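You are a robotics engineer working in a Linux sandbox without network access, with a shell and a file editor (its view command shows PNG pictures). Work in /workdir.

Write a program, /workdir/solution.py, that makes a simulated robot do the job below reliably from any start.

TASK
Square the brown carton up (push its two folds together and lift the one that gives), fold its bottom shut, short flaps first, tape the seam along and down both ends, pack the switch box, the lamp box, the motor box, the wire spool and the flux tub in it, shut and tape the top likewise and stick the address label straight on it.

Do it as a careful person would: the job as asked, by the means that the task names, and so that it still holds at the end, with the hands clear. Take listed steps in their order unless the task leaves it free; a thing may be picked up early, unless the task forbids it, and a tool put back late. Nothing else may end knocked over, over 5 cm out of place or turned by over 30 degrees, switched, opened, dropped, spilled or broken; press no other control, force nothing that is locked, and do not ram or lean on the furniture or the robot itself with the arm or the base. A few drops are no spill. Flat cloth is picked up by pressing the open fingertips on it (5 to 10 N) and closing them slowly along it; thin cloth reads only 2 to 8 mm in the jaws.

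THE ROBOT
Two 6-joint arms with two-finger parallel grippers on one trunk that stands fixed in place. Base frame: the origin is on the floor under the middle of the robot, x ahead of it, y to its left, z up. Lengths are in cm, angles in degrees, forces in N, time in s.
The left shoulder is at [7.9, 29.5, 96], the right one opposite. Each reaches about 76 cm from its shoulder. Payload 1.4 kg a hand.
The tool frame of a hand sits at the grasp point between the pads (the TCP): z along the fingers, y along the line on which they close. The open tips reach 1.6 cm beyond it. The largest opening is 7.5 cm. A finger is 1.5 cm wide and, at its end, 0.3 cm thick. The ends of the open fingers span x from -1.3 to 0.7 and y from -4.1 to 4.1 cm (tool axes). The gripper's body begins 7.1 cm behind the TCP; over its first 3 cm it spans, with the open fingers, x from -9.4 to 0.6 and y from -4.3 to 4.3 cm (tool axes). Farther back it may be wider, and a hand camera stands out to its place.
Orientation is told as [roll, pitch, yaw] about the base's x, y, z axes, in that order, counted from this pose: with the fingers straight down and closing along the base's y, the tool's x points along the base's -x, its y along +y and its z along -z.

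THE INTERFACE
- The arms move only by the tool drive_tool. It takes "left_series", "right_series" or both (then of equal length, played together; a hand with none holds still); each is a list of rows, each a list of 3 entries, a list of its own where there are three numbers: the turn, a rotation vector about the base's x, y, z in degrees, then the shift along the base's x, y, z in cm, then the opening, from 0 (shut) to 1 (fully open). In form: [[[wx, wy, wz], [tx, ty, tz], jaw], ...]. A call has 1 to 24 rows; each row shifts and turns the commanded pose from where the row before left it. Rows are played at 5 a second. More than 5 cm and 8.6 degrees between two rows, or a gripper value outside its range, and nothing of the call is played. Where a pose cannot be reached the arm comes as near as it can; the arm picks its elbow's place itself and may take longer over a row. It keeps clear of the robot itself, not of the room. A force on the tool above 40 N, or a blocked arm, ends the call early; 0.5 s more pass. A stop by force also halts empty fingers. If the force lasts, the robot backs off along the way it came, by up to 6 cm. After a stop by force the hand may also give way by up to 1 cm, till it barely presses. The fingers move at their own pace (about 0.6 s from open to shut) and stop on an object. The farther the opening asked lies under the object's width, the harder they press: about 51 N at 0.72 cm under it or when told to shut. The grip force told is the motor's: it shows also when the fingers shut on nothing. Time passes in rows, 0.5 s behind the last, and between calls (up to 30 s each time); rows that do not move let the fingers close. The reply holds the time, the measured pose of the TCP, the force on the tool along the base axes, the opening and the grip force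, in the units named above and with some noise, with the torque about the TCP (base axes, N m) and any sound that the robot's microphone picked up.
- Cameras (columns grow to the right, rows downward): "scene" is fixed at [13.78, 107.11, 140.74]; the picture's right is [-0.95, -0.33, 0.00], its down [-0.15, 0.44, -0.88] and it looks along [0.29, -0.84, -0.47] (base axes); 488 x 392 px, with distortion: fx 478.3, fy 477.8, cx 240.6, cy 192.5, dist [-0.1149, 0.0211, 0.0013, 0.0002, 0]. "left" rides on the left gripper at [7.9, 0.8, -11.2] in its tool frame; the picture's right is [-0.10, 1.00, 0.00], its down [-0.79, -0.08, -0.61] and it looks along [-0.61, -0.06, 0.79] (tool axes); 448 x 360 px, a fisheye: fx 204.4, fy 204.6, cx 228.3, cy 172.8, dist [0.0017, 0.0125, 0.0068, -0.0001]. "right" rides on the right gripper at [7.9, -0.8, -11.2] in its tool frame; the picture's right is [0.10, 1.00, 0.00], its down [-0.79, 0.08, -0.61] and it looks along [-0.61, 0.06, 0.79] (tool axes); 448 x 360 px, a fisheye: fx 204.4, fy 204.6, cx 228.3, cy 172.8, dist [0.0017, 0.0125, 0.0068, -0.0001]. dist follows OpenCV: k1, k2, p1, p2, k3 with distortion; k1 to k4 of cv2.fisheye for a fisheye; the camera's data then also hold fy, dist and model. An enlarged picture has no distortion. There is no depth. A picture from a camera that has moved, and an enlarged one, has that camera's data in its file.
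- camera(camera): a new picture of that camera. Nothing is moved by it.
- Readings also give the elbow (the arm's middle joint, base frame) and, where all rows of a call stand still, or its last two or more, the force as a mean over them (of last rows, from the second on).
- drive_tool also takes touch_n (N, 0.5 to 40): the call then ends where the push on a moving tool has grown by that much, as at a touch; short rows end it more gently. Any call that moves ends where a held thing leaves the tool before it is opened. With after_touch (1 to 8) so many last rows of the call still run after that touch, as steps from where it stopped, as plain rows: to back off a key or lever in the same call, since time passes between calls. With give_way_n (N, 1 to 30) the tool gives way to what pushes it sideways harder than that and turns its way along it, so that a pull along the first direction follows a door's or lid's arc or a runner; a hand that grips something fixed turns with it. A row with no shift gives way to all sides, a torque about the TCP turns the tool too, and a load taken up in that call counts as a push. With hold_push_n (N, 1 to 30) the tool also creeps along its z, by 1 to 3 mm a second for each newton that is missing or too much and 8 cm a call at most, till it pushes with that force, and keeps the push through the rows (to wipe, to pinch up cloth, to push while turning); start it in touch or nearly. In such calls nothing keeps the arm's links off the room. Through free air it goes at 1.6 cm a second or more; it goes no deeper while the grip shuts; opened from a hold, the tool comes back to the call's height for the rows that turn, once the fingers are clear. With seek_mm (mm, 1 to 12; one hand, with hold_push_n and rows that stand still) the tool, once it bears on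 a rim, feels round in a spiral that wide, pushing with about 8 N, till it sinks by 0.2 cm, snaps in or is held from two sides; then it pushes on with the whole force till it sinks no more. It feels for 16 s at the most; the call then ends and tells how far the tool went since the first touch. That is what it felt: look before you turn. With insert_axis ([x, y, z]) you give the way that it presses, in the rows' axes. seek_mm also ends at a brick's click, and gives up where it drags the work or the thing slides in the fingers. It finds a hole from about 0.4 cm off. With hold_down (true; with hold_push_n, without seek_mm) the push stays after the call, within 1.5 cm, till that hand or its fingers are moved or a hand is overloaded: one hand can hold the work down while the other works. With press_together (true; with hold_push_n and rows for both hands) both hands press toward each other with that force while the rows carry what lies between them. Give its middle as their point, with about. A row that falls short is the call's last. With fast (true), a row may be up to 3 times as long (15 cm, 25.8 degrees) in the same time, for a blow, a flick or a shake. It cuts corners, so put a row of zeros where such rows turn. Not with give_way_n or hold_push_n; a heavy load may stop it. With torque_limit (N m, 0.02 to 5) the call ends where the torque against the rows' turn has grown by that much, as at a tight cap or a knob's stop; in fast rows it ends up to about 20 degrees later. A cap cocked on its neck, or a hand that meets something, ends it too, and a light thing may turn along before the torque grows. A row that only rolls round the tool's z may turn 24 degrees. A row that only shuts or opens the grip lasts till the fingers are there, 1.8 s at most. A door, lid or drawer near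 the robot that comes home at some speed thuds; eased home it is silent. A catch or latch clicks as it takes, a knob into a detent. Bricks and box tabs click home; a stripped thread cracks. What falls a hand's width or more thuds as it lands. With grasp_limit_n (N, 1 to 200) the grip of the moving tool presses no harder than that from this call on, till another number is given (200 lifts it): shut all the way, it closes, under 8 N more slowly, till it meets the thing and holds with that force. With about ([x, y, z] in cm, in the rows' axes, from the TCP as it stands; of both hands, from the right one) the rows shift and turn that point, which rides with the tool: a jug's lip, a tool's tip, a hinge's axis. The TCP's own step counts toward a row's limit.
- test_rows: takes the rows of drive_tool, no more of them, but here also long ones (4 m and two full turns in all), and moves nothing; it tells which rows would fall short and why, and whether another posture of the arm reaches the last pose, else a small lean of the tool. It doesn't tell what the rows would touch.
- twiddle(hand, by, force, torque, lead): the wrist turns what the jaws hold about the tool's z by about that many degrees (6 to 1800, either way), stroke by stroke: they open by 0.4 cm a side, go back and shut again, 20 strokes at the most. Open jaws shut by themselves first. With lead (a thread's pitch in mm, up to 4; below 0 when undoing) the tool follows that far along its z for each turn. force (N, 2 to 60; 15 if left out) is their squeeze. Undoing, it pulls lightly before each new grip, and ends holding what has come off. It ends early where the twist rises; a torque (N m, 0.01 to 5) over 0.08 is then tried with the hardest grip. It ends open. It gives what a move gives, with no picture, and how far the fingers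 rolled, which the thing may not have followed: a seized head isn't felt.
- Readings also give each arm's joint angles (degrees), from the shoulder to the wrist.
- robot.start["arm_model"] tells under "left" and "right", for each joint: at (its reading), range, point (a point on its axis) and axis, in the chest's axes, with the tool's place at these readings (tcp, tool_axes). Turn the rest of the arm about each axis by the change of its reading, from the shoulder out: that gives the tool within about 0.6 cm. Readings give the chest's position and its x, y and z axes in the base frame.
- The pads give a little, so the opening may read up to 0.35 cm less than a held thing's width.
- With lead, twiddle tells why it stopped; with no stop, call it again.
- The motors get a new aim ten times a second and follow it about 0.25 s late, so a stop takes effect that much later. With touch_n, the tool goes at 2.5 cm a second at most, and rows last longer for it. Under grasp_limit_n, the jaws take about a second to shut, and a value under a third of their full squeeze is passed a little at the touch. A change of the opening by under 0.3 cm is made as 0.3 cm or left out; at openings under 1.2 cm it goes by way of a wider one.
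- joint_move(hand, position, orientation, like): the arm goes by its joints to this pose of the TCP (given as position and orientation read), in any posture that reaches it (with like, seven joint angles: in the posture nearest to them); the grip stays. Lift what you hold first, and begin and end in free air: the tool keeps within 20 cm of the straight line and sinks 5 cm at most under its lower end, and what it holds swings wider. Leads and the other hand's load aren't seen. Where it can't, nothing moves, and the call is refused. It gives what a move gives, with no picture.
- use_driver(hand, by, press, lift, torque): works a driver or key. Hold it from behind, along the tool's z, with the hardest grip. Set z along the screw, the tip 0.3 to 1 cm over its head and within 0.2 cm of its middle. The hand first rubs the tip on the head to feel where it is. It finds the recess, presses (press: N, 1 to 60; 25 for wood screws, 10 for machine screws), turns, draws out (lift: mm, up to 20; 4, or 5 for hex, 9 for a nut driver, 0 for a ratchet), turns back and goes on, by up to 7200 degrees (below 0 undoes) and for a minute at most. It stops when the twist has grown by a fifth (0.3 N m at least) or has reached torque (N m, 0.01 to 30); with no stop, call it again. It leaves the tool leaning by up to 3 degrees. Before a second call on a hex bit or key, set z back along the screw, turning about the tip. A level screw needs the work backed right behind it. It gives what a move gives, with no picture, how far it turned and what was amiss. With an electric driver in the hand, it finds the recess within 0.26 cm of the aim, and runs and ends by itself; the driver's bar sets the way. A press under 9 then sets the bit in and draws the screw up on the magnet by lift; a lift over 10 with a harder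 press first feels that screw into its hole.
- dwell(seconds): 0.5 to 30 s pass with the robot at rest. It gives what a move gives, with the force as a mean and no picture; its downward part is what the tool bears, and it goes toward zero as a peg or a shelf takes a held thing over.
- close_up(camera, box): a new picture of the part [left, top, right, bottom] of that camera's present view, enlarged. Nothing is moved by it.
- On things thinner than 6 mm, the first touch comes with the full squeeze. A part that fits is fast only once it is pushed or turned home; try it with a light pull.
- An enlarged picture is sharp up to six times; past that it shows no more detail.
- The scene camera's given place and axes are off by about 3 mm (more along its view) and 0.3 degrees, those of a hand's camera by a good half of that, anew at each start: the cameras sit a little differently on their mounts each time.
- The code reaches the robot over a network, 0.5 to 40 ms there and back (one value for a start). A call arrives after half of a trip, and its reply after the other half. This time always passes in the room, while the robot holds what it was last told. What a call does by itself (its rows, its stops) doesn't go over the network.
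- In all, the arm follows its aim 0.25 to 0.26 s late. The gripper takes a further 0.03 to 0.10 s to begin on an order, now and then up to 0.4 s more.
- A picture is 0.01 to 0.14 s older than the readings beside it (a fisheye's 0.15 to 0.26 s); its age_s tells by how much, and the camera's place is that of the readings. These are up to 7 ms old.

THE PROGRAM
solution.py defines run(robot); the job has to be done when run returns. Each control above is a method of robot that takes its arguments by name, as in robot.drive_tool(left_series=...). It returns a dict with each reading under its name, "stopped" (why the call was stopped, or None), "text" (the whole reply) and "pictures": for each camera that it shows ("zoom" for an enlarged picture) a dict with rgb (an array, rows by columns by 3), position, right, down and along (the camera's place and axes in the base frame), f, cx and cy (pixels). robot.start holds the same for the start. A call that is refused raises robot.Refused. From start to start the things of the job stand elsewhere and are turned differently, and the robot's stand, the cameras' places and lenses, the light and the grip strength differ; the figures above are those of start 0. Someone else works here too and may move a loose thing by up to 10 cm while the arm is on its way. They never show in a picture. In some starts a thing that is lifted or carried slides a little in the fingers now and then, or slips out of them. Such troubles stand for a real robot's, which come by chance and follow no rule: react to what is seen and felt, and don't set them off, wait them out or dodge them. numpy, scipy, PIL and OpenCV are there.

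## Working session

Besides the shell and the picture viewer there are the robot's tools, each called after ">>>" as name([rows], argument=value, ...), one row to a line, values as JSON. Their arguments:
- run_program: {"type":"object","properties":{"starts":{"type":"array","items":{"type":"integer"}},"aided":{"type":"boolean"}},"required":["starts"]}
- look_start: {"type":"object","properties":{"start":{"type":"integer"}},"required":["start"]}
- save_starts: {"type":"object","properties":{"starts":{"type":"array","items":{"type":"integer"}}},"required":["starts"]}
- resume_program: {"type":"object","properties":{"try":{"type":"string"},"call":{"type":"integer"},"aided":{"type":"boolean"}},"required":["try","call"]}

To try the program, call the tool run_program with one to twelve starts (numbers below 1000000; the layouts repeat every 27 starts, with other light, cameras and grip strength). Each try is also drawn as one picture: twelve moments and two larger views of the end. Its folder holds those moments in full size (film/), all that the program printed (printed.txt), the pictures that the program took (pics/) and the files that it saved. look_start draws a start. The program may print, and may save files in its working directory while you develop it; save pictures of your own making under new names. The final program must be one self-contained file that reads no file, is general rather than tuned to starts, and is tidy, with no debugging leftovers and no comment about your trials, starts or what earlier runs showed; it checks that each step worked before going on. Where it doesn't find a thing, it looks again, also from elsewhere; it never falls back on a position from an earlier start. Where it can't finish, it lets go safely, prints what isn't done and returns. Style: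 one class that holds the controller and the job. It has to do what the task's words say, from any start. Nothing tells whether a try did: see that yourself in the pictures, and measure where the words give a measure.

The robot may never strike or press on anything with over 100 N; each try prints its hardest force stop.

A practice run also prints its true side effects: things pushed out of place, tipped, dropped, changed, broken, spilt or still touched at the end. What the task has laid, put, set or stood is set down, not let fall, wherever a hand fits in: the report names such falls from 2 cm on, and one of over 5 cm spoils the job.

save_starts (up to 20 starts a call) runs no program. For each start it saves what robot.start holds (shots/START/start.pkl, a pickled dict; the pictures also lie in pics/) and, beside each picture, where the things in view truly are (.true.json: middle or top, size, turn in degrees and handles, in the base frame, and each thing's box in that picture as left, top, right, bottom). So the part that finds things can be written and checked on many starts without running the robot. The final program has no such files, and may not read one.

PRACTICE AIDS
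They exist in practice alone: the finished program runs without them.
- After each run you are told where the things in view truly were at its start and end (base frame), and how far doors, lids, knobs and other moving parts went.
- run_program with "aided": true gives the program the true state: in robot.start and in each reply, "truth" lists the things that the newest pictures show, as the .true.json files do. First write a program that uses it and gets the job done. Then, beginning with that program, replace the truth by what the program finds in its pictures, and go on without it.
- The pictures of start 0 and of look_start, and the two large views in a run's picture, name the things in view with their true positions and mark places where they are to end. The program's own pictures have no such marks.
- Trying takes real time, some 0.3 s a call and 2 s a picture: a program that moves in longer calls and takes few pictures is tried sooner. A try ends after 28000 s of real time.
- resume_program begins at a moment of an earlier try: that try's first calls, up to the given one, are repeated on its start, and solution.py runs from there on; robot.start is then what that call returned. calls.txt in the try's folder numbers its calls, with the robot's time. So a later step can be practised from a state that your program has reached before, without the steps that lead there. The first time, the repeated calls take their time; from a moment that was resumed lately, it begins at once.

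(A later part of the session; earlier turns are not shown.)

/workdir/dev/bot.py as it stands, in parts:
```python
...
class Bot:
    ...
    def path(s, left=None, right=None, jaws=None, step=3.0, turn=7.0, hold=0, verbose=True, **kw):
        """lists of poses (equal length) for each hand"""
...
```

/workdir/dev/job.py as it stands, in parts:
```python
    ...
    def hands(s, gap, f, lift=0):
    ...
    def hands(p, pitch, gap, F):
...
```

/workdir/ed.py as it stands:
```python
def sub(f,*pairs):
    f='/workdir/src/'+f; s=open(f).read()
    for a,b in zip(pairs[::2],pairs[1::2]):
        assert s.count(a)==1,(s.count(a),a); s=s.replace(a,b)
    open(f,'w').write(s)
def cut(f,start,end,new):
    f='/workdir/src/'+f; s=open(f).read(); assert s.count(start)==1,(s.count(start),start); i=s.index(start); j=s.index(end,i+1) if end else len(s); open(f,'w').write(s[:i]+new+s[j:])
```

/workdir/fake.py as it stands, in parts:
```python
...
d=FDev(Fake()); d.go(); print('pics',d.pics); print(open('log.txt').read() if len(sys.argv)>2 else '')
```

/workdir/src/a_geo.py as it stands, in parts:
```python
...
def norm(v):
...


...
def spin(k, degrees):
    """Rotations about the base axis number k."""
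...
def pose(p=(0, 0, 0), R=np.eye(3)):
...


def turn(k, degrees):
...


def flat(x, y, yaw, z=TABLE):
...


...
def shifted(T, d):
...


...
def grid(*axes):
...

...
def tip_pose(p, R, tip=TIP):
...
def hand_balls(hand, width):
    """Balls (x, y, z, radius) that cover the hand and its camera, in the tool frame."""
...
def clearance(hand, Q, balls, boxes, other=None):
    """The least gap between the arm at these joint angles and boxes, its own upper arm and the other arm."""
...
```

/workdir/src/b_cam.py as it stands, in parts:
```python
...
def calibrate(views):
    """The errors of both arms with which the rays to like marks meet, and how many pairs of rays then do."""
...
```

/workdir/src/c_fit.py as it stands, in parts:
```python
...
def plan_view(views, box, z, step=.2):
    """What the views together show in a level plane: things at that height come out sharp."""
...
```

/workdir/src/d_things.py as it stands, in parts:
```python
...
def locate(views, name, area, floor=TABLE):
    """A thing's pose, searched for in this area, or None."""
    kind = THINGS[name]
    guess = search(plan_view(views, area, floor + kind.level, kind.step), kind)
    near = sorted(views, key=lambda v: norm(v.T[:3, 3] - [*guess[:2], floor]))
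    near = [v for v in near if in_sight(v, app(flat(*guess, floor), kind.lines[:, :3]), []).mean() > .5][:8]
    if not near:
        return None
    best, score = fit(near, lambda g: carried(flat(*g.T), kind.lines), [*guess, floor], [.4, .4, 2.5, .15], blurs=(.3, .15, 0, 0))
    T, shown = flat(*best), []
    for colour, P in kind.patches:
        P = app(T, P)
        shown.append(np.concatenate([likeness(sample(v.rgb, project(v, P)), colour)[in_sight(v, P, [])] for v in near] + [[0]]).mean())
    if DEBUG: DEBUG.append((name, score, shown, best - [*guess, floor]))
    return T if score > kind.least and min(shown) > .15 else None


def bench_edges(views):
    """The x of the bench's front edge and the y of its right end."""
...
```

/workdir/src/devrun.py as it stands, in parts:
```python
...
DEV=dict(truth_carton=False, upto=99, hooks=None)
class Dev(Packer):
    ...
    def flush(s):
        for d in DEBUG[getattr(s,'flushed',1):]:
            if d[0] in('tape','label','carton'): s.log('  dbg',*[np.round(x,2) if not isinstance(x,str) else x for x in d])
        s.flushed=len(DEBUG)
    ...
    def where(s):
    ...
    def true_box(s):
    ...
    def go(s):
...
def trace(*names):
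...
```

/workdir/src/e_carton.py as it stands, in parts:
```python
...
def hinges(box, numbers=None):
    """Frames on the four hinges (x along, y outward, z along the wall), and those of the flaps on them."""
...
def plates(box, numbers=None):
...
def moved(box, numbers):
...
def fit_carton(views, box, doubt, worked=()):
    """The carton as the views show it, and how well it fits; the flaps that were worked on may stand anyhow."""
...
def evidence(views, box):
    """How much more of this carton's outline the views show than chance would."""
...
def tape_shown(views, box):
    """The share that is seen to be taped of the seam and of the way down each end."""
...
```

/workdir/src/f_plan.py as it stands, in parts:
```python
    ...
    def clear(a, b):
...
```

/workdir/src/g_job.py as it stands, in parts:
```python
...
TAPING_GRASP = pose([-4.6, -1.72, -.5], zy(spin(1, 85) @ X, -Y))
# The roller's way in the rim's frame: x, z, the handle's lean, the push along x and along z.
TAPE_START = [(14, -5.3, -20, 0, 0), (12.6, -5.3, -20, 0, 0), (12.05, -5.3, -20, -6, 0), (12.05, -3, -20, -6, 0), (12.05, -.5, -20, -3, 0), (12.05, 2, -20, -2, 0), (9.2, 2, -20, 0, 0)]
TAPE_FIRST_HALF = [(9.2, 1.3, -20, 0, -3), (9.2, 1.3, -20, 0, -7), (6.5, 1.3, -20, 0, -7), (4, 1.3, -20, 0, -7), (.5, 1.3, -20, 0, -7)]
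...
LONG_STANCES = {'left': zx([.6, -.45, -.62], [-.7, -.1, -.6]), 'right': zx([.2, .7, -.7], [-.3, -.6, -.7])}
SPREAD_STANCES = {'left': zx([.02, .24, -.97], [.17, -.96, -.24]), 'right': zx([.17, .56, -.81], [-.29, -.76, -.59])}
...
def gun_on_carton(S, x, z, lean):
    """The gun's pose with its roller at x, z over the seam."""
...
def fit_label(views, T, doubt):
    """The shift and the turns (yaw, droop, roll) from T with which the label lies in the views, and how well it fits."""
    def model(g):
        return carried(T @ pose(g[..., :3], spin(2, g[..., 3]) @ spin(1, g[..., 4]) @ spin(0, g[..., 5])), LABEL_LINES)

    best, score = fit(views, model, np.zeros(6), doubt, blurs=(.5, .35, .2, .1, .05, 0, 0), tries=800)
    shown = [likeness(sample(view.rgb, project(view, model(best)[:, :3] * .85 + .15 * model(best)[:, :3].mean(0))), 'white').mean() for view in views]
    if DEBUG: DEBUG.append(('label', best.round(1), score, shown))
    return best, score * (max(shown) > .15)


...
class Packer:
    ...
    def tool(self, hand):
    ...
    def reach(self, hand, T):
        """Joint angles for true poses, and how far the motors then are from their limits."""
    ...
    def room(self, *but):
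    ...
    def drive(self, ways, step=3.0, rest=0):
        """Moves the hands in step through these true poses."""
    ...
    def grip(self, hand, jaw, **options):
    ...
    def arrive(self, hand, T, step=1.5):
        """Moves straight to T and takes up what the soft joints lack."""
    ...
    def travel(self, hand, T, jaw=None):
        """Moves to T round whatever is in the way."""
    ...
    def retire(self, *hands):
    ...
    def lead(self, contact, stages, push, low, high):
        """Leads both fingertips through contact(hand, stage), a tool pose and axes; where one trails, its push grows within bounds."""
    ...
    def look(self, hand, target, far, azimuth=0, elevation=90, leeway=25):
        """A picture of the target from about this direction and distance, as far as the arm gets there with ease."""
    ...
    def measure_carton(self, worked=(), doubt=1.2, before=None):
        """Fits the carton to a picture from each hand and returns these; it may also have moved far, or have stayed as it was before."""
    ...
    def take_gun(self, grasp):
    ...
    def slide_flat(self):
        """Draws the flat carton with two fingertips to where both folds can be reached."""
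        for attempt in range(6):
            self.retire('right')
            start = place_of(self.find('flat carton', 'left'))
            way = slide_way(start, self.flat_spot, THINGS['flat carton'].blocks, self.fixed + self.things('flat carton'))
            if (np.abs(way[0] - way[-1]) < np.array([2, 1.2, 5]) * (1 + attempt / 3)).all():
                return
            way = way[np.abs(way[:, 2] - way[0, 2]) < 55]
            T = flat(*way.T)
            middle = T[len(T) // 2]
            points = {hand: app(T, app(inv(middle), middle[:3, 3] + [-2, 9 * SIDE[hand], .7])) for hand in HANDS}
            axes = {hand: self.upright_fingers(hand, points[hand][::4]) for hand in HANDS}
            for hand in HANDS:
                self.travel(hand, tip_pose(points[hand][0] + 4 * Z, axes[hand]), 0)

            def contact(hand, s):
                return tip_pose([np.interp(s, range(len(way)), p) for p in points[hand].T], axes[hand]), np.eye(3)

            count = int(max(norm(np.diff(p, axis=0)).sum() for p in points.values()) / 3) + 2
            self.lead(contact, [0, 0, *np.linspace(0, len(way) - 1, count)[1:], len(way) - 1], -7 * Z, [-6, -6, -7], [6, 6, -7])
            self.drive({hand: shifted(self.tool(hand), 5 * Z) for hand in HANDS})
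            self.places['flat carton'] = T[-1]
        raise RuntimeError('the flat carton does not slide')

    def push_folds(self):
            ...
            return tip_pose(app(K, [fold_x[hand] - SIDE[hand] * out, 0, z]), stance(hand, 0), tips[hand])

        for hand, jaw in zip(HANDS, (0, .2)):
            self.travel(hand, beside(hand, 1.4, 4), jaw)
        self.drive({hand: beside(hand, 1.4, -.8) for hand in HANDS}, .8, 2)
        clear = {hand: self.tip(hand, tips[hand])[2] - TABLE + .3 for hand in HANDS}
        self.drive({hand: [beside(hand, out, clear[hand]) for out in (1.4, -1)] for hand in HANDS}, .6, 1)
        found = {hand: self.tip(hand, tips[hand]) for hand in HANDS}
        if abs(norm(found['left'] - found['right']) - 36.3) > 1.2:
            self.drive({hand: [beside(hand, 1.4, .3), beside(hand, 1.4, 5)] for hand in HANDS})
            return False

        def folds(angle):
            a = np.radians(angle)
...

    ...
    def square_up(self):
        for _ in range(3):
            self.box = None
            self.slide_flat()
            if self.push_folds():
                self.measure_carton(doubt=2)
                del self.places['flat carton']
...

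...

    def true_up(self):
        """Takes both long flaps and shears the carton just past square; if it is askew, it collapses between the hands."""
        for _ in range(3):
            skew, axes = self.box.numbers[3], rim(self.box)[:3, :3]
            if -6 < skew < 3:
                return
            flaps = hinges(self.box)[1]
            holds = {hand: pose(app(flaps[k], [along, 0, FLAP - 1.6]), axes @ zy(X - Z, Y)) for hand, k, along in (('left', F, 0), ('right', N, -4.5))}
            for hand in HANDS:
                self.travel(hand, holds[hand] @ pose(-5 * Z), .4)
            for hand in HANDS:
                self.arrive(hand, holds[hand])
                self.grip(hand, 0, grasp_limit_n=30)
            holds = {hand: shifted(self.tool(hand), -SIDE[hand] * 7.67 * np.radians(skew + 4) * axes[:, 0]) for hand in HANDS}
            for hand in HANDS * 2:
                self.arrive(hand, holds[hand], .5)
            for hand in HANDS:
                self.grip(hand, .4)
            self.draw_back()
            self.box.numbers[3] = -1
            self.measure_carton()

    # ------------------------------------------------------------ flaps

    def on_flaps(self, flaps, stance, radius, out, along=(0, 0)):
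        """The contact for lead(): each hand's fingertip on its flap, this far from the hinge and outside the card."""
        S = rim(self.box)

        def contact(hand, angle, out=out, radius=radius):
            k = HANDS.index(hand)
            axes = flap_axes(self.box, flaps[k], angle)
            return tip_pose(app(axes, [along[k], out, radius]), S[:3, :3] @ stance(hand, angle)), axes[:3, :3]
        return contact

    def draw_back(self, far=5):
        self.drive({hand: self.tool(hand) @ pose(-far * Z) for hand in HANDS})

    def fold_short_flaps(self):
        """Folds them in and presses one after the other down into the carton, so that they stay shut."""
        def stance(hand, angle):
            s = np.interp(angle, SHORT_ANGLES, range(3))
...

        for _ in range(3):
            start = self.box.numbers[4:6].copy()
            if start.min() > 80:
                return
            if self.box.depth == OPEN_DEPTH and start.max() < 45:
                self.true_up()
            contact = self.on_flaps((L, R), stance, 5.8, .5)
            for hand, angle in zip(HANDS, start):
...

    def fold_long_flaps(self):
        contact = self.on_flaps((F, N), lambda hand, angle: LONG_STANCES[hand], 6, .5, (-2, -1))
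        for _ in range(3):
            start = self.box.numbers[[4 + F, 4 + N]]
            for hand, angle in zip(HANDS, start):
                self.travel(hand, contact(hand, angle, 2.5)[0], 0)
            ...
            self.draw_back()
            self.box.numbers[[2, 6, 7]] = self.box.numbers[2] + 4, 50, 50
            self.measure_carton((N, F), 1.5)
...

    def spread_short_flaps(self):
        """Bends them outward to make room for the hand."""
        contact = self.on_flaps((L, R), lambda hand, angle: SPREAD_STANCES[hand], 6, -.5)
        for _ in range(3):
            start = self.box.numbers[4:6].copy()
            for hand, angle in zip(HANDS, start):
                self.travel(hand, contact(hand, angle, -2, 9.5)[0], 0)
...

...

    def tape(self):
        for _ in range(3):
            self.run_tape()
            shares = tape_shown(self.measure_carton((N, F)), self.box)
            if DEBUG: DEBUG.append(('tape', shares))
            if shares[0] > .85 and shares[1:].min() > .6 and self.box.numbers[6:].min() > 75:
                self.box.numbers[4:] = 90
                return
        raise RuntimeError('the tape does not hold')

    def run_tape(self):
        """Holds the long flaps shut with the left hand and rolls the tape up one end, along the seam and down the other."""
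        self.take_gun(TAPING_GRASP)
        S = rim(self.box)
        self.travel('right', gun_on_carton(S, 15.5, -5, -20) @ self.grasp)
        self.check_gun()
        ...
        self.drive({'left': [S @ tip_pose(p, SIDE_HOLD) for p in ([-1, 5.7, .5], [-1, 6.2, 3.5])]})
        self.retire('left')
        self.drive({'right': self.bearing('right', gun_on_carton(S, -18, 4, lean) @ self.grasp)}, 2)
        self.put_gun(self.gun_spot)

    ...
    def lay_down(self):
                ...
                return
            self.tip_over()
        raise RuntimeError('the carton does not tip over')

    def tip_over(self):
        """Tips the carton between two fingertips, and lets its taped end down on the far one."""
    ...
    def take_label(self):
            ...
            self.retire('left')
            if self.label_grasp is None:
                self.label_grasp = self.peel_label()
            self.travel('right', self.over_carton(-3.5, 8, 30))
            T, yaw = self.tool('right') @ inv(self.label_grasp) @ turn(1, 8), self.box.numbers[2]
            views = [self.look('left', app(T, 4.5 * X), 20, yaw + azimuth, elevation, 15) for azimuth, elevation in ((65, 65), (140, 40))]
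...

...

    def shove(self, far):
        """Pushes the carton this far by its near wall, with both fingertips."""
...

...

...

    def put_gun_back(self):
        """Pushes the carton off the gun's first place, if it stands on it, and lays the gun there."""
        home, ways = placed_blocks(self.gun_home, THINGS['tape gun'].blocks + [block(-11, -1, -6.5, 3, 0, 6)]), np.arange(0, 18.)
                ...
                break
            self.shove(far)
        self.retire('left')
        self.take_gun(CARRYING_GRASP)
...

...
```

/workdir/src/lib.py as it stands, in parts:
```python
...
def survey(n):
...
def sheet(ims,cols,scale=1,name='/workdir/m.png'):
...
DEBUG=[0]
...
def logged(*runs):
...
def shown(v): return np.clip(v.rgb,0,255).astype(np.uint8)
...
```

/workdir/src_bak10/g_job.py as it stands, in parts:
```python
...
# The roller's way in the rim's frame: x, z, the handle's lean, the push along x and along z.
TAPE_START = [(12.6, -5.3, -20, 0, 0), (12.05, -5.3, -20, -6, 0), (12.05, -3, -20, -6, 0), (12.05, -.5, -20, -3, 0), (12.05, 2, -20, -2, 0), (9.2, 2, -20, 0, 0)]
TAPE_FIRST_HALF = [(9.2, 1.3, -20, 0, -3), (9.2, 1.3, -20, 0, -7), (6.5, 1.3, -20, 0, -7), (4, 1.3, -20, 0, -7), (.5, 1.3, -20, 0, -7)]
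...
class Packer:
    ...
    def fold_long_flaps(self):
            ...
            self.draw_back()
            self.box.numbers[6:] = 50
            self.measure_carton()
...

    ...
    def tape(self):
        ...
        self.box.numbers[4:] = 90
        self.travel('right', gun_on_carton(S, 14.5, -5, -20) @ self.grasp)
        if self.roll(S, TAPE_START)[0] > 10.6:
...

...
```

```bash
cd /workdir; grep -v "^ \|^$" runs/094_start29/log.txt | cut -c1-170 | sed -n '3p;13,26p'; echo; grep -v "^ \|^$" runs/094_start33/log.txt | cut -c1-150 | sed -n '8,34p' | grep -v "seat\|found tape"; echo; grep -h "  carton" runs/094_start{27,30,31,32,34,35}/log.txt | awk '{$1="";$2="";print}' | cut -c10-100 | awk '/90 90\]/{n++; if(n>1) next} !/90 90\]/{n=0} {print}'
```

```text
#60 t80   spots [ 45.5   6.  -90. ] [ 43.   0. -35.] [ 31.8 -39.  -82.5] edge 22.8
#130 t274   carton [ 43   1 -35   5   0   0   0  -1]  off [ 0.2  0.4  0.4 -0.3] [0 0 0 1] sc 0.82 ev 241/244
#130 t274 == 4 folding the short flaps of the bottom real 614 cpu 57
#151 t318   carton [ 43   1 -34  -4   0   0   0  -1]  off [ 0.3  0.2 -0.1 -0.3] [0 0 0 1] sc 0.82 ev 243/241
#178 t370   dbg carton 0.26 8.44 127.43 [   5.2   -3.6    5.9   -0.   -78.  -100.7   -0.     0. ]
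#182 t376   carton [ 52  -4 -27  14   9  -1  -1  -1]  off [ 0.3  0.1  0.  -0.5] [-1 -1  1  1] sc 0.96 ev 282/282
#206 t424   carton [ 52  -4 -25  -2   9  -1  -1  -1]  off [ 0.2 -0.  -1.1 -1.6] [-1 -1  1  1] sc 0.73 ev 197/196
#207 t430   travel failed right [ 64.71 -10.79  99.3 ] [ 12.  65.  14.  84.  54. -54.] margin -34 gaps [ 5.5  -1.09]
#207 t430 TROUBLE ort_flaps |     self.travel(hand, contact(hand, angle, 3)[0], 0) |     ~~~~~~~~~~~^^^^^^^^^^^^^^^^^^^^^^^^^^^^^^^^^^^^^ |   File "/workdir/src/devrun.py
#217 t453   carton [ 52  -4 -25  -2   9  -1  -1  -1]  off [ 0.2 -0.1  0.2  0. ] [-1 -1 -1 -3] sc 0.92 ev 282/281
#218 t465   travel failed right [ 64.84 -10.64  99.31] [ 12.  65.  14.  84.  53. -55.] margin -36 gaps [ 5.5  -1.05]
#218 t465 TROUBLE ort_flaps |     self.travel(hand, contact(hand, angle, 3)[0], 0) |     ~~~~~~~~~~~^^^^^^^^^^^^^^^^^^^^^^^^^^^^^^^^^^^^^ |   File "/workdir/src/devrun.py
#228 t488   carton [ 52  -4 -25  -2   9  -1  -1  -1]  off [ 0.1 -0.2  0.3  0.4] [ 0 -1  0 -2] sc 0.85 ev 256/256
#229 t500   travel failed right [ 64.73 -10.82  99.31] [ 12.  65.  14.  85.  53. -55.] margin -35 gaps [ 5.5  -1.08]
#229 t500 TROUBLE ort_flaps |     self.travel(hand, contact(hand, angle, 3)[0], 0) |     ~~~~~~~~~~~^^^^^^^^^^^^^^^^^^^^^^^^^^^^^^^^^^^^^ |   File "/workdir/src/devrun.py

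#75 t139   ! play attempt/clear_gun_away/put_gun/grip None right hand out of reach, approached as far as the arm can: row 1 (row 1: the arm can't take
#76 t140 == 2 squaring the carton real 380 cpu 43
#79 t146   found flat carton [ 53.9   4.7 -59.5] off [-0.  -0.3  0.2] -0.5 1.08
#92 t175   found flat carton [ 46.1  -3.6 -92.5] off [  3.1 -11.3   0.1] -33.5 1.12
#100 t195   found flat carton [ 46.1  -4.2 -92. ] off [  3.6 -11.6   0.2] -33.0 1.06
#108 t217   found flat carton [ 45.9  -4.8 -92. ] off [  4.  -12.    0.3] -33.0 1.08
#117 t238   found flat carton [ 45.6  -3.3 -92.7] off [  2.5 -11.6   0.1] -33.7 1.14
#122 t251 TROUBLE Traceback (most recent call last): |   File "/workdir/src/g_job.py", line 945, in attempt |     step() |     ~~~~^^ |   File "/workd
#131 t266   found flat carton [ 45.4  -3.9 -92.7] off [  3.  -12.    0.1] -33.7 1.12
#157 t325   carton [ 41   5 -94  -2   0   0   0   0]  off [-0.  -0.  -0.5 -0.8] [0 0 0 0] sc 0.83 ev 221/224
#157 t325 == 3 standing it bottom up real 644 cpu 60
#173 t364   carton [ 43   1 -35   5   0   0   0  -1]  off [0.3 0.1 0.1 0.1] [0 0 0 1] sc 0.68 ev 177/177
#173 t364 == 4 folding the short flaps of the bottom real 697 cpu 65
#198 t411   carton [ 43   1 -33  -1   0   0  -1  -1]  off [ 0.3  0.2 -0.5  0.6] [0 0 1 1] sc 0.71 ev 190/190
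#225 t464   carton [ 43   1 -30   1  90  90  -1  -4]  off [0.4 0.3 1.1 1.4] [-1 -1  1  4] sc 0.90 ev 303/305
#225 t464 == 5 folding the long flaps of the bottom real 851 cpu 78
#244 t506   carton [ 44   2 -17   1  90  90  51  51]  off [ 0.4 -0.   0.6  0.8] [-1 -1  0  1] sc 0.92 ev 255/256
#244 t506 == 6 taping the bottom real 909 cpu 84
#254 t533   travel failed right [ 68.44  -4.34 104.32] [ 9. 73. 14. 16. 24.  8.] margin -7 gaps [3.09 1.38]
#254 t533 TROUBLE un_on_carton(S, 15.5, -5, -20) @ self.grasp) |     ~~~~~~~~~~~^^^^^^^^^^^^^^^^^^^^^^^^^^^^^^^^^^^^^^^^^^^^^^^^^^^^^^^ |   File "/wor
#270 t570   carton [ 44   2 -17   1  90  90  51  51]  off [ 0.2 -0.   0.6  0.8] [-7  1  0 -1] sc 0.85 ev 215/217
#281 t598   travel failed right [ 68.21  -4.56 104.32] [ 9. 73. 14. 16. 24.  8.] margin -5 gaps [2.06 1.64]

[ 42 -5 -95 -2 0 0 0 0] off [ 0.1 -0. -0.5 -0.7] [0 0 0 0] sc 0.82 ev 204/205
[ 44 -2 -35 5 0 0 0 0] off [0.4 0.2 0.7 0.4] [0 0 0 1] sc 0.75 ev 216/215
[ 44 -2 -37 -5 0 0 2 -1] off [ 0.3 -0. 0. -0.5] [ 0 0 -1 1] sc 0.88 ev 209/210
[ 44 -2 -33 -1 89 88 -1 -1] off [0.4 0.3 2.2 3. ] [-2 -1 1 1] sc 0.85 ev 248/247
[ 44 -1 -23 1 89 88 50 51] off [0.4 0. 0. 0.9] [-2 0 0 -1] sc 1.04 ev 270/270
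[ 45 -2 -21 1 90 90 90 90] off [ 0.3 -0.1 1.2 0.5] [ 0 0 -17 -46] sc 0.67 ev 180/180
[ 41 8 -92 -2 0 0 0 0] off [ 0.1 -0.2 -0.1 -0.4] [0 0 0 0] sc 0.84 ev 204/215
[ 42 1 -35 4 0 0 0 -1] off [ 0.2 0.1 1. -0. ] [0 0 0 1] sc 0.71 ev 205/209
[ 42 1 -34 -3 0 0 0 -1] off [0.4 0. 1.5 0.7] [0 0 0 1] sc 0.76 ev 210/211
[ 42 2 -34 2 89 91 0 -1] off [0.4 0.1 0.5 0.4] [0 1 0 1] sc 0.88 ev 294/296
[ 43 2 -26 3 89 91 51 51] off [ 0.4 -0.1 0.1 -0.5] [0 1 0 0] sc 0.89 ev 255/253
[ 44 1 -24 3 90 91 90 90] off [ 0.1 -0.1 0.4 -0.5] [ 0 -1 -21 -3] sc 0.68 ev 172/169
[ 41 1 -90 -2 0 0 0 0] off [-0.1 0. -0.6 -0. ] [0 0 0 0] sc 0.77 ev 191/194
[ 43 0 -34 5 0 0 0 -2] off [ 0. 0.5 -0.7 -1.2] [0 0 0 2] sc 0.72 ev 187/189
[ 44 0 -34 -1 0 0 0 -2] off [ 0. 0.2 -0.3 -0.5] [0 0 1 2] sc 0.72 ev 195/195
[ 43 1 -37 3 88 95 -1 -2] off [ 0. 0.2 0.1 -0.5] [0 1 1 2] sc 0.96 ev 326/328
[ 44 1 -30 2 88 95 51 51] off [0.2 0. 0.1 0.4] [ 0 1 -1 0] sc 0.89 ev 258/259
[ 44 1 -28 2 90 95 90 90] off [0. 0.1 0.1 0.2] [ 0 -5 -21 -15] sc 0.85 ev 238/237
[ 40 -1 -89 -2 0 0 0 0] off [ 0.1 -0. -0.6 0.1] [0 0 0 0] sc 0.75 ev 187/187
[ 43 1 -34 4 0 0 0 -1] off [ 0.2 0.3 -0.3 -0.8] [0 0 0 1] sc 0.65 ev 165/165
[ 43 1 -33 -4 0 0 0 -1] off [ 0.4 0.1 -0.1 -0.5] [0 0 0 1] sc 0.74 ev 207/206
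[ 43 2 -37 2 88 93 0 -1] off [ 0.3 0. 0. -0.3] [-1 0 0 1] sc 0.96 ev 322/322
[ 46 4 -33 3 89 93 43 49] off [ 0.4 -0. -0. -0.5] [-2 0 -1 1] sc 0.95 ev 267/273
[ 46 3 -31 3 90 92 90 90] off [ 0.2 -0. -0.4 -0.5] [ 0 -2 -22 -15] sc 0.86 ev 244/244
[ 40 -4 -89 -2 0 0 0 0] off [-0.1 -0.1 -0.8 -1.2] [0 0 0 0] sc 0.71 ev 165/167
[ 41 -2 -35 6 0 0 0 -2] off [ 0.2 0.4 0.4 -0.7] [0 0 0 2] sc 0.69 ev 180/181
[ 42 -2 -34 -6 0 0 0 -2] off [ 0.2 -0. -0.8 -0.9] [0 0 0 2] sc 0.74 ev 176/178
[ 42 -2 -33 -1 0 0 -2 -2] off [ 0.2 -0. -1.1 -0.4] [0 0 1 2] sc 0.75 ev 204/204
[ 42 -1 -33 2 89 92 -1 -2] off [ 0.2 0.1 -0.2 0. ] [-2 -1 1 2] sc 0.99 ev 326/327
[ 43 -2 -24 2 89 91 51 51] off [ 0.2 -0. -0.4 -0.2] [-2 -1 1 0] sc 1.05 ev 273/272
[ 43 -3 -21 2 90 91 90 90] off [ 0. 0.2 -0.6 -0.4] [ 0 -1 -21 -19] sc 0.70 ev 178/179
[ 38 11 -93 -2 0 0 1 0] off [ 0. 0.2 -0.5 -0.3] [ 0 0 -1 0] sc 0.86 ev 202/202
[ 40 1 -35 6 0 0 1 -2] off [ 0.4 0.5 0.7 -0.3] [ 0 0 -1 2] sc 0.59 ev 139/138
[ 41 1 -33 -4 0 0 0 -1] off [ 0.2 0.2 0.4 -0.3] [0 0 0 1] sc 0.75 ev 212/214
[ 41 2 -36 2 90 93 0 -2] off [ 0.2 0.2 0.1 -0.4] [-2 -1 0 2] sc 1.05 ev 358/358
[ 42 2 -30 1 90 93 51 51] off [0.3 0.1 0.4 0.7] [-2 -1 -1 0] sc 0.94 ev 267/268
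[ 42 1 -28 1 91 93 90 90] off [0.1 0.3 0.5 0.5] [ -1 -3 -22 -16] sc 0.81 ev 227/227
```

```bash
cd /workdir; export OMP_NUM_THREADS=1 OPENBLAS_NUM_THREADS=1; cat > t6.py <<'E'
import sys; sys.path.insert(0,'src')
from lib import *
ims=[]
for r in (27,28,30,31,32,34,35):
    D=[d for d in logged('094_start%d'%r) if d.where.startswith('attempt/tape/measure')][:2]; V=[d.view for d in D]
    b,s=fit_carton(V,D[0].box,1.2); up=moved(b,np.r_[b.numbers[:6],50,50]); print(r,'%.2f'%s,(b.numbers-D[1].true_box.numbers)[:4].round(1),round(evidence(V,b)),round(evidence(V,fit_carton(V,up,1.2)[0])),tape_shown(V,b),app(inv(rim(b)),V[1].T[:3,3]).round())
    if r in(28,32,35): ims+=[shown(v)[:200,100:360] for v in V]
sheet(ims,6,1.2)
E
python t6.py; grep -n "TROUBLE\|!\|beyond" runs/094_start35/log.txt | grep -v "snap" | cut -c1-200 | head -8; grep -h "TROUBLE" runs/094_start35/log.txt | sed -n 2p | cut -c1-500
```

```text
27 0.53 [0.3 0.  0.8 0.5] 122 151 [1. 1. 0.] [ 10. -27.  17.]
28 0.65 [0.3 0.  0.2 1.2] 150 109 [1.   1.   0.17] [  7. -20.  18.]
30 0.57 [ 0.  -0.2  0.1 -0.5] 138 115 [1.   0.17 0.33] [ 10. -23.  22.]
31 0.60 [0.  0.2 0.2 0.2] 148 117 [1. 1. 0.] [ 12. -23.  22.]
32 0.66 [ 0.2 -0.  -0.5 -0.5] 173 141 [1. 1. 0.] [ 13. -21.  22.]
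34 0.53 [ 0.   0.2 -0.9 -0.4] 116 127 [1.   1.   0.17] [  2. -21.  26.]
35 0.61 [0.1 0.3 0.5 0.5] 152 122 [1. 1. 0.] [ 12. -23.  22.]
13:#121 t253   beyond reach left attempt/stand_up/raise_carton -8 [ 37.  52.  14.  97.  99. -10.]
14:#124 t260   beyond reach left attempt/stand_up/raise_carton -4 [31. 47. 24. 94. 89. -4.]
66:#382 t764 TROUBLE Traceback (most recent call last): |   File "/workdir/src/g_job.py", line 945, in attempt |     step() |     ~~~~^^ |   File "/workdir/src/g_job.py", line 643, in tape |     raise
71:#403 t824   ! play attempt/tape/run_tape/travel stopped in row 24 (right hand): the arm was blocked; the commanded pose is now the measured one
73:#403 t824 TROUBLE e 202, in swing |     self.play({hand: [aim(T) for T in kept + poses[-1:]]}, step, 1) |     ~~~~~~~~~^^^^^^^^^^^^^^^^^^^^^^^^^^^^^^^^^^^^^^^^^^^^^^^^^^^^^^ |   File "/workdir/src/
75:#412 t840   ! play attempt/let_go/free_hand/put_gun/nudge None right hand out of reach, approached as far as the arm can: row 6 (row 6: joint 6 at its end (1 is at the shoulder); short by 1.9 cm an
94:#492 t1004   ! play attempt/tape/run_tape/travel stopped in row 24 (right hand): the arm was blocked; the commanded pose is now the measured one
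96:#492 t1004 TROUBLE e 202, in swing |     self.play({hand: [aim(T) for T in kept + poses[-1:]]}, step, 1) |     ~~~~~~~~~^^^^^^^^^^^^^^^^^^^^^^^^^^^^^^^^^^^^^^^^^^^^^^^^^^^^^^ |   File "/workdir/src
#403 t824 TROUBLE e 202, in swing |     self.play({hand: [aim(T) for T in kept + poses[-1:]]}, step, 1) |     ~~~~~~~~~^^^^^^^^^^^^^^^^^^^^^^^^^^^^^^^^^^^^^^^^^^^^^^^^^^^^^^ |   File "/workdir/src/g_job.py", line 172, in play |     raise RuntimeError('an arm was stopped: %s' % (reply['stopped'] or 'out of reach')) | RuntimeError: an arm was stopped: stopped in row 24 (right hand): the arm was blocked; the commanded pose is now the measured one | 
```

View /workdir/m.png

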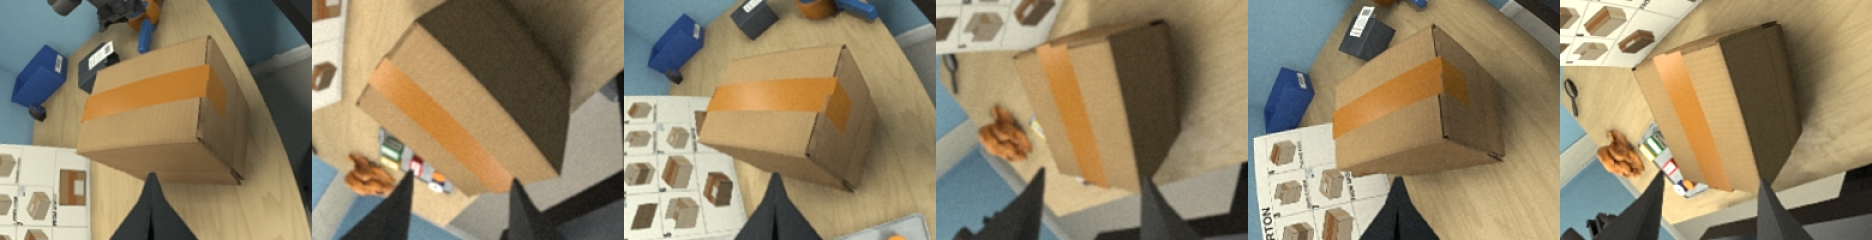

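```bash
cd /workdir; sed -n '152,178p' runs/094_start29/calls.txt | cut -c1-140 | head -8; ls runs/094_start29 runs/094_start29/film; grep -n "dbg\|!" runs/094_start29/log.txt | head -5 | cut -c1-200; sed -n '398,404p' runs/094_start35/calls.txt | cut -c1-200
```

```text
152 324.8 s drive_tool
153 328.3 s drive_tool
154 330.0 s drive_tool
155 331.4 s drive_tool
156 332.5 s drive_tool
157 333.6 s drive_tool
158 334.8 s drive_tool
159 335.9 s drive_tool
runs/094_start29:
calls.txt
film
film.png
log.txt
pics
printed.txt
solution.py
state_01.pkl
state_02.pkl
state_03.pkl
state_04.pkl
views.pkl

runs/094_start29/film:
00_0s.png
01_24s.png
02_43s.png
03_68s.png
04_121s.png
05_152s.png
06_184s.png
07_235s.png
08_297s.png
09_370s.png
10_434s.png
11_549s.png
2:#60 t80   dbg label 1.22 [0.87 0.78] [ 0.06 -0.07  1.22 -0.16]
16:#178 t370   dbg carton 0.26 8.44 127.43 [   5.2   -3.6    5.9   -0.   -78.  -100.7   -0.     0. ]
398 812.5 s camera
399 814.8 s drive_tool
400 816.5 s drive_tool
401 818.0 s drive_tool
402 818.0 s camera
403 824.4 s drive_tool
404 825.7 s drive_tool
```

```bash
cd /workdir; export OMP_NUM_THREADS=1 OPENBLAS_NUM_THREADS=1; sed -n 84,156p src/b_cam.py; cat > t6.py <<'E'
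import sys; sys.path.insert(0,'src')
from lib import *
import resource
def m(t): print(t,resource.getrusage(0).ru_maxrss//1024)
m('import'); V,truth=survey(0); m('views'); e,n=calibrate(V); m('cal')
for h in HANDS:
    own=[v for v in V if v.hand==h]; p=plan_view(own,(35,80,-60,60),74,1.); w=np.median(p.rgb[p.free>0],0)
    for v in own: v.rgb=(v.rgb*(WOOD/w)).astype(np.float32)
bench_edges(V); m('edges')
for name,area in {'board': (50, 95, -45, 55), 'tray': (18, 80, 5, 70), 'flat carton': (15, 80, -35, 50), 'tape gun': (18, 78, -55, 10), 'label': (25, 80, -70, -10)}.items(): locate(V,name,area); m(name)
E
python t6.py
```

```text
                view.T = T @ view.mount @ pose(error[9:12], rmat(error[12:15]))


def grain(view, P, blur):
    """The picture's fine pattern on these places, and where it is seen from near enough."""
    uv = project(view, P)
    grey = sample(np.log(cv2.cvtColor(view.rgb, cv2.COLOR_RGB2GRAY).astype(np.float32) + 8), uv, cv2.INTER_CUBIC)
    return grey - cv2.GaussianBlur(grey, (0, 0), blur), sample(view.free, uv, cv2.INTER_NEAREST) * (norm(P - view.T[:3, 3]) < 60)


def landmarks(view):
    """Bearings, rough places and descriptions of the marks that a picture shows on the bench."""
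    P = plan_points(18, 95, -70, 70, TABLE + 1, .16)
    pattern, seen = grain(view, P, 10)
    image = np.clip(128 + 200 * np.sign(pattern) * np.abs(pattern) ** .7, 0, 255).astype(np.uint8)
    sift = cv2.SIFT_create(1000, contrastThreshold=.015, edgeThreshold=8)
    marks = {tuple(np.round(k.pt)): cv2.KeyPoint(*k.pt, k.size, 0, k.response, k.octave)
             for k in sift.detect(image, cv2.erode(seen, np.ones((9, 9), np.uint8))) if k.size < 22}
    if len(marks) < 5:
        return None
    marks, looks = sift.compute(image, list(marks.values()))
    places = P[0, 0] + np.array([(k.pt[1], k.pt[0], 0) for k in marks]) * .16
    return unit(app(inv(view.T), places)), places, np.sqrt(looks / (looks.sum(1, keepdims=True) + 1e-6))


def matches(views, within):
    """Pairs of views, with their bearings, that show the same mark."""
    marks, found = [landmarks(v) for v in views], []
    for i, a in enumerate(marks):
        for j, b in enumerate(marks[:i]):
            if a and b:
                unlike = 2 - 2 * a[2] @ b[2].T
                unlike[np.hypot(a[1][:, :1] - b[1][:, 0], a[1][:, 1:2] - b[1][:, 1]) > within] = 2
                best, two = unlike.argmin(1), np.partition(unlike, 1, axis=1)
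                good = (two[:, 0] < .6 * two[:, 1]) & (two[:, 0] < .2) & (unlike.argmin(0)[best] == np.arange(len(best)))
                found += [(i, j, *a[0][k], *b[0][best[k]]) for k in np.flatnonzero(good)]
    return np.array(found).reshape(-1, 8)


def bearings(views, pairs):
    T = np.array([v.T for v in views])
    A, B = T[pairs[:, 0].astype(int)], T[pairs[:, 1].astype(int)]
    return (A[:, :3, :3] @ pairs[:, 2:5, None])[..., 0], (B[:, :3, :3] @ pairs[:, 5:8, None])[..., 0], A[:, :3, 3], B[:, :3, 3]


def misses(views, pairs):
    """By how many degrees the two rays to each mark miss each other."""
    a, b, p, q = bearings(views, pairs)
    na, nb = np.cross(q - p, b), np.cross(q - p, a)
    return np.degrees((a * na).sum(1) / np.hypot(norm(na), norm(nb)))


def tempered(e, scale):
    return np.sign(e) * np.sqrt(np.log1p((e / scale) ** 2))


def calibrate(views):
    """The errors of both arms with which the rays to like marks meet, and how many pairs of rays then do."""
    def errors(x):
        return dict(zip(HANDS, x.reshape(2, -1) * ERROR_SIZES))

    def residuals(x, pairs, scale):
        place_views(views, errors(x))
        return np.r_[tempered(misses(views, pairs), scale) * (600 / (len(pairs) + 600)) ** .5, x]

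    x = np.zeros(2 * len(ERROR_SIZES))
    for within, most, scales in ((12, 20, (1.5, .4)), (9, 1, (.18,))):
        pairs = matches(views, within)
        pairs = pairs[np.abs(misses(views, pairs)) < most]
        for scale in scales:
            x = least_squares(residuals, x, args=(pairs, scale), max_nfev=10).x
        place_views(views, errors(x))
    return errors(x), int((np.abs(misses(views, pairs)) < .25).sum())
import 98
views 124
cal 239
edges 239
board 239
tray 271
flat carton 319
tape gun 348
label 378
```

```bash
cd /workdir; export OMP_NUM_THREADS=1 OPENBLAS_NUM_THREADS=1; python - <<'E'
from ed import *
cut('g_job.py','    def true_up(self):','    # ------------------------------------------------------------ flaps','''    def true_up(self):
        """Takes both long flaps and shears the carton just past square; if it is askew, it collapses between the hands."""
        skew, axes, flaps = self.box.numbers[3], rim(self.box)[:3, :3], hinges(self.box)[1]
        holds = {hand: pose(app(flaps[k], [along, 0, FLAP - 1.6]), axes @ zy(X - Z, Y)) for hand, k, along in (('left', F, 0), ('right', N, -4.5))}
        for hand in HANDS:
            self.travel(hand, holds[hand] @ pose(-5 * Z), .4)
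        for hand in HANDS:
            self.arrive(hand, holds[hand])
            self.grip(hand, 0, grasp_limit_n=30)
        holds = {hand: shifted(self.tool(hand), -SIDE[hand] * 7.67 * np.radians(skew + 3) * axes[:, 0]) for hand in HANDS}
        for hand in HANDS * 2:
            self.arrive(hand, holds[hand], .5)
        for hand in HANDS:
            self.grip(hand, .4)
        self.draw_back()
        self.box.numbers[3] = -1
        self.measure_carton()

    def slide_carton(self, goal):
        """Takes the standing carton by its long walls between two fingertips and slides it to this place."""
        start, axes = self.box.numbers[:3].copy(), {}

        def contact(hand, s, gap=0, R=None):
            wall = rim(self.box, start + s * (goal - start)) @ turn(2, 90 + 90 * SIDE[hand])
            return wall @ tip_pose([0, -8.15 - gap, -.45 * self.box.depth], axes[hand] if R is None else R), wall[:3, :3]

        G = grid(np.arange(-45, 46, 15), np.arange(15, 46, 10), np.arange(-180, 180, 30))
        stances = spin(2, 90 + G[:, 0]) @ spin(1, G[:, 1]) @ zy(X, Y) @ spin(2, G[:, 2])
        for hand in HANDS:
            Q, margin = self.reach(hand, np.array([contact(hand, s, gap, stances)[0] for s, gap in ((0, 0), (0, 2.5), (.5, 0), (1, 0), (1, 2.5))]))
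            balls = hand_balls(hand, 0)
            gap = np.minimum(clearance(hand, Q[0], balls[balls[:, 2] < -1], plates(self.box)), clearance(hand, Q, balls, self.room('carton')).min(0))
            axes[hand] = stances[np.argmax(np.minimum(margin.min(0), 12) / 3 + 3 * np.minimum(gap, 1.5) - np.abs(G[:, :2]) @ [.02, .02])]
            self.travel(hand, contact(hand, 0, 2.5)[0], 0)
        self.drive({hand: contact(hand, 0)[0] for hand in HANDS}, 1)
        self.lead(contact, [0, *np.linspace(0, 1, int(norm((goal - start) / [2.5, 2.5, 8])) + 2), 1], 4 * Y, [-3, 4, -1], [3, 4, 1])
        self.drive({hand: contact(hand, 1, 2.5)[0] for hand in HANDS}, 1)
        self.box.numbers[:3] = goal
        self.measure_carton(doubt=1.5)

    def set_carton_right(self):
        """Keeps the carton square and on the working spot, where the arms reach all of it."""
        for _ in range(4):
            if self.box.depth == OPEN_DEPTH and self.box.numbers[4:].max() < 45 and not -6 < self.box.numbers[3] < 3:
                self.true_up()
            elif (np.abs(self.box.numbers[:3] - self.spot) > [2.8, 3.5, 8]).any():
                self.slide_carton(self.spot)

''')
sub('g_job.py','''            start = self.box.numbers[4:6].copy()
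            if start.min() > 80:
                return
            if self.box.depth == OPEN_DEPTH and start.max() < 45:
                self.true_up()
''','''            self.set_carton_right()
            start = self.box.numbers[4:6].copy()
            if start.min() > 80:
                return
''','''        contact = self.on_flaps((F, N), lambda hand, angle: LONG_STANCES[hand], 6, .5, (-2, -1))
        for _ in range(3):
            start = self.box.numbers[[4 + F, 4 + N]]
''','''        for _ in range(3):
            self.set_carton_right()
            start = self.box.numbers[[4 + F, 4 + N]]
            contact = self.on_flaps((F, N), lambda hand, angle: LONG_STANCES[hand], 6, .5, (-1, 1))
''','self.box.numbers[[2, 6, 7]] = self.box.numbers[2] + 4, 50, 50','self.box.numbers[6:] = 50',
'''        contact = self.on_flaps((L, R), lambda hand, angle: SPREAD_STANCES[hand], 6, -.5)
        for _ in range(3):
            start = self.box.numbers[4:6].copy()
''','''        for _ in range(3):
            self.set_carton_right()
            start = self.box.numbers[4:6].copy()
            contact = self.on_flaps((L, R), lambda hand, angle: SPREAD_STANCES[hand], 6, -.5)
''','''                return
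            self.tip_over()''','''                return
            self.set_carton_right()
            self.tip_over()''','''        self.retire('right')
        if name not in self.places:''','''        self.set_carton_right()
        self.retire('right')
        if name not in self.places:''','''            self.retire('left')
            if self.label_grasp is None:
''','''            if self.label_grasp is None:
                self.set_carton_right()
                self.retire('left')
''','gun_on_carton(S, 15.5, -5, -20)','gun_on_carton(S, 14.5, -5, -20)','TAPE_START = [(14, -5.3, -20, 0, 0), (12.6,','TAPE_START = [(12.6,',
'''        self.take_gun(TAPING_GRASP)
''','''        self.retire('left')
        self.take_gun(TAPING_GRASP)
''')
cut('g_job.py','    def tape(self):','    def run_tape','''    def tape(self):
        """Tapes the seam, and once more if the pictures show a gap."""
        for again in (False, True):
            self.set_carton_right()
            self.box.numbers[6:] = 50
            self.run_tape()
            views = self.measure_carton()
            views.append(self.look('right', app(rim(self.box), [10.85, 0, -2]), 20, self.box.numbers[2] - 45, 40, 15))
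            seam, *ends = tape_shown(views, self.box)
            if DEBUG: DEBUG.append(('tape', seam, *ends))
            if seam > .85 and min(ends) > .45 or again and seam > .6:
                return
        raise RuntimeError('the tape does not hold')

''')
cut('g_job.py','    def shove(self','    def put_gun_back','')
sub('g_job.py','''            self.shove(far)
''','''            self.slide_carton(self.box.numbers[:3] + np.r_[far * G[:2, 1], 0])
''','"""Pushes the carton off','"""Slides the carton off')
sub('d_things.py','''    T, shown = flat(*best), []
''','''    T, shown = flat(*best), []
    for view in near:
        view.fields = {}
''')
sub('devrun.py',"if d[0] in('tape','label','carton')","if d[0] in('tape','held label','carton','folds')")
sub('g_job.py',"DEBUG.append(('label',","DEBUG.append(('held label',","""        if abs(norm(found['left'] - found['right']) - 36.3) > 1.2:""","""        if DEBUG: DEBUG.append(('folds', *[app(inv(K), p) for p in found.values()], *clear.values()))
        if abs(norm(found['left'] - found['right']) - 36.3) > 1.2:""")
E
cat > solution.py <<'E'
import sys; sys.path.insert(0,'/workdir/src')
from devrun import *
DEV['upto']=7
trace('fold_short_flaps/lead')
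def run(robot): Dev(robot).go()
E
python fake.py 2 >/dev/null;  grep "TROUBLE\|close\|beyond\|failed\|slow\|FAIL\|slide_c\|tape 2" /tmp/fake_start2/log.txt | cut -c1-200 | head
```

```text
#168 t351 FAILED taping the bottom Traceback (most recent call last):
```

>>> resume_program(try="094_start29", call=130, aided=true)

```text
start 29: the program ran to its end; ended at 539 s after 131 calls; force stops 0; side effects: none; picture: runs/095_start29/film.png
truly, at the start (base frame, cm): brown carton middle [46.4, 21.2, 74.2], turned -77.0 degrees; switch box middle [41.8, 46.7, 75.6], turned 110.0 degrees; brown carton inside top [41.6, 20.1, 81.8], turned -77.0 degrees; lamp box middle [34.8, 40.6, 75.7], turned -161.0 degrees; motor box middle [33.0, 48.0, 76.1], turned -166.0 degrees; wire spool middle [50.1, 45.1, 75.8], turned -73.0 degrees; flux tub middle [47.6, 52.7, 76.3], turned 107.0 degrees; address label middle [49.0, -30.8, 81.5], turned -85.0 degrees; brown carton back bottom flap middle [40.6, 4.5, 75.1], turned to 0.0 degrees (shut 90.0, open 0.0); brown carton left bottom flap middle [37.0, 22.1, 74.8], turned to 0.0 degrees (shut 90.0, open 0.0); brown carton front bottom flap middle [37.3, 19.1, 74.2], turned to 0.0 degrees (shut 90.0, open 0.0); brown carton left wall middle [45.8, 24.1, 74.8], turned to 2.0 degrees (shut 90.0, open 0.0); order tray middle [41.3, 46.6, 74.6], turned 107.0 degrees; brown carton back wall middle [49.7, 6.6, 75.1], turned to 178.0 degrees (shut 90.0, open 0.0); brown carton left top flap middle [54.5, 26.1, 74.8], turned to 0.0 degrees (shut 90.0, open 0.0); blue tape gun middle [47.9, -14.2, 76.9], turned 0.0 degrees
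truly, at the end (base frame, cm): brown carton middle [39.2, -4.8, 87.1], turned -31.0 degrees; switch box middle [41.8, 46.7, 75.6], turned 110.0 degrees; brown carton inside top [43.2, 1.7, 92.1], turned -31.0 degrees; lamp box middle [34.8, 40.6, 75.7], turned -161.0 degrees; motor box middle [33.0, 48.0, 76.1], turned -166.0 degrees; wire spool middle [50.1, 45.1, 75.8], turned -73.0 degrees; flux tub middle [47.6, 52.7, 76.3], turned 107.0 degrees; address label middle [49.0, -30.8, 81.5], turned -85.0 degrees; brown carton right bottom flap middle [49.4, -1.9, 92.2], turned to 92.5 degrees (shut 90.0, open 0.0); brown carton front bottom flap middle [41.2, -1.6, 92.7], turned to 90.3 degrees (shut 90.0, open 0.0); brown carton right wall middle [52.6, -4.0, 87.1], turned to 87.4 degrees (shut 90.0, open 0.0); brown carton back bottom flap middle [45.7, 4.7, 92.7], turned to 90.1 degrees (shut 90.0, open 0.0); brown carton left bottom flap middle [37.5, 5.0, 92.3], turned to 90.0 degrees (shut 90.0, open 0.0); brown carton back wall middle [47.7, 8.0, 87.1], turned to 92.6 degrees (shut 90.0, open 0.0); brown carton left wall middle [34.3, 7.1, 87.1], turned to 87.4 degrees (shut 90.0, open 0.0); brown carton right top flap middle [52.6, -4.0, 78.2], turned to -0.0 degrees (shut 90.0, open 0.0)
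truly, parts that move: brown carton back bottom flap turns from 90 (shut) to 0 (open) degrees: 0 at the start, -14.2 to 90.4 on the way, 90.1 at the end; brown carton left bottom flap turns from 90 (shut) to 0 (open) degrees: 0 at the start, 0 to 153.6 on the way, 90 at the end; brown carton front bottom flap turns from 90 (shut) to 0 (open) degrees: 0 at the start, -2.7 to 90.3 on the way, 90.3 at the end; brown carton left wall turns from 90 (shut) to 0 (open) degrees: 2 at the start, 2 to 135 on the way, 87.4 at the end; brown carton back wall turns from 90 (shut) to 0 (open) degrees: 178 at the start, 45 to 178 on the way, 92.6 at the end; brown carton left top flap turns from 90 (shut) to 0 (open) degrees: 0 at the start, 0 to 0 on the way, -0 at the end; brown carton back top flap turns from 90 (shut) to 0 (open) degrees: 0 at the start, -0.6 to 0.7 on the way, -0.2 at the end; brown carton front top flap turns from 90 (shut) to 0 (open) degrees: 0 at the start, 0 to 3.1 on the way, 1.2 at the end
done
```

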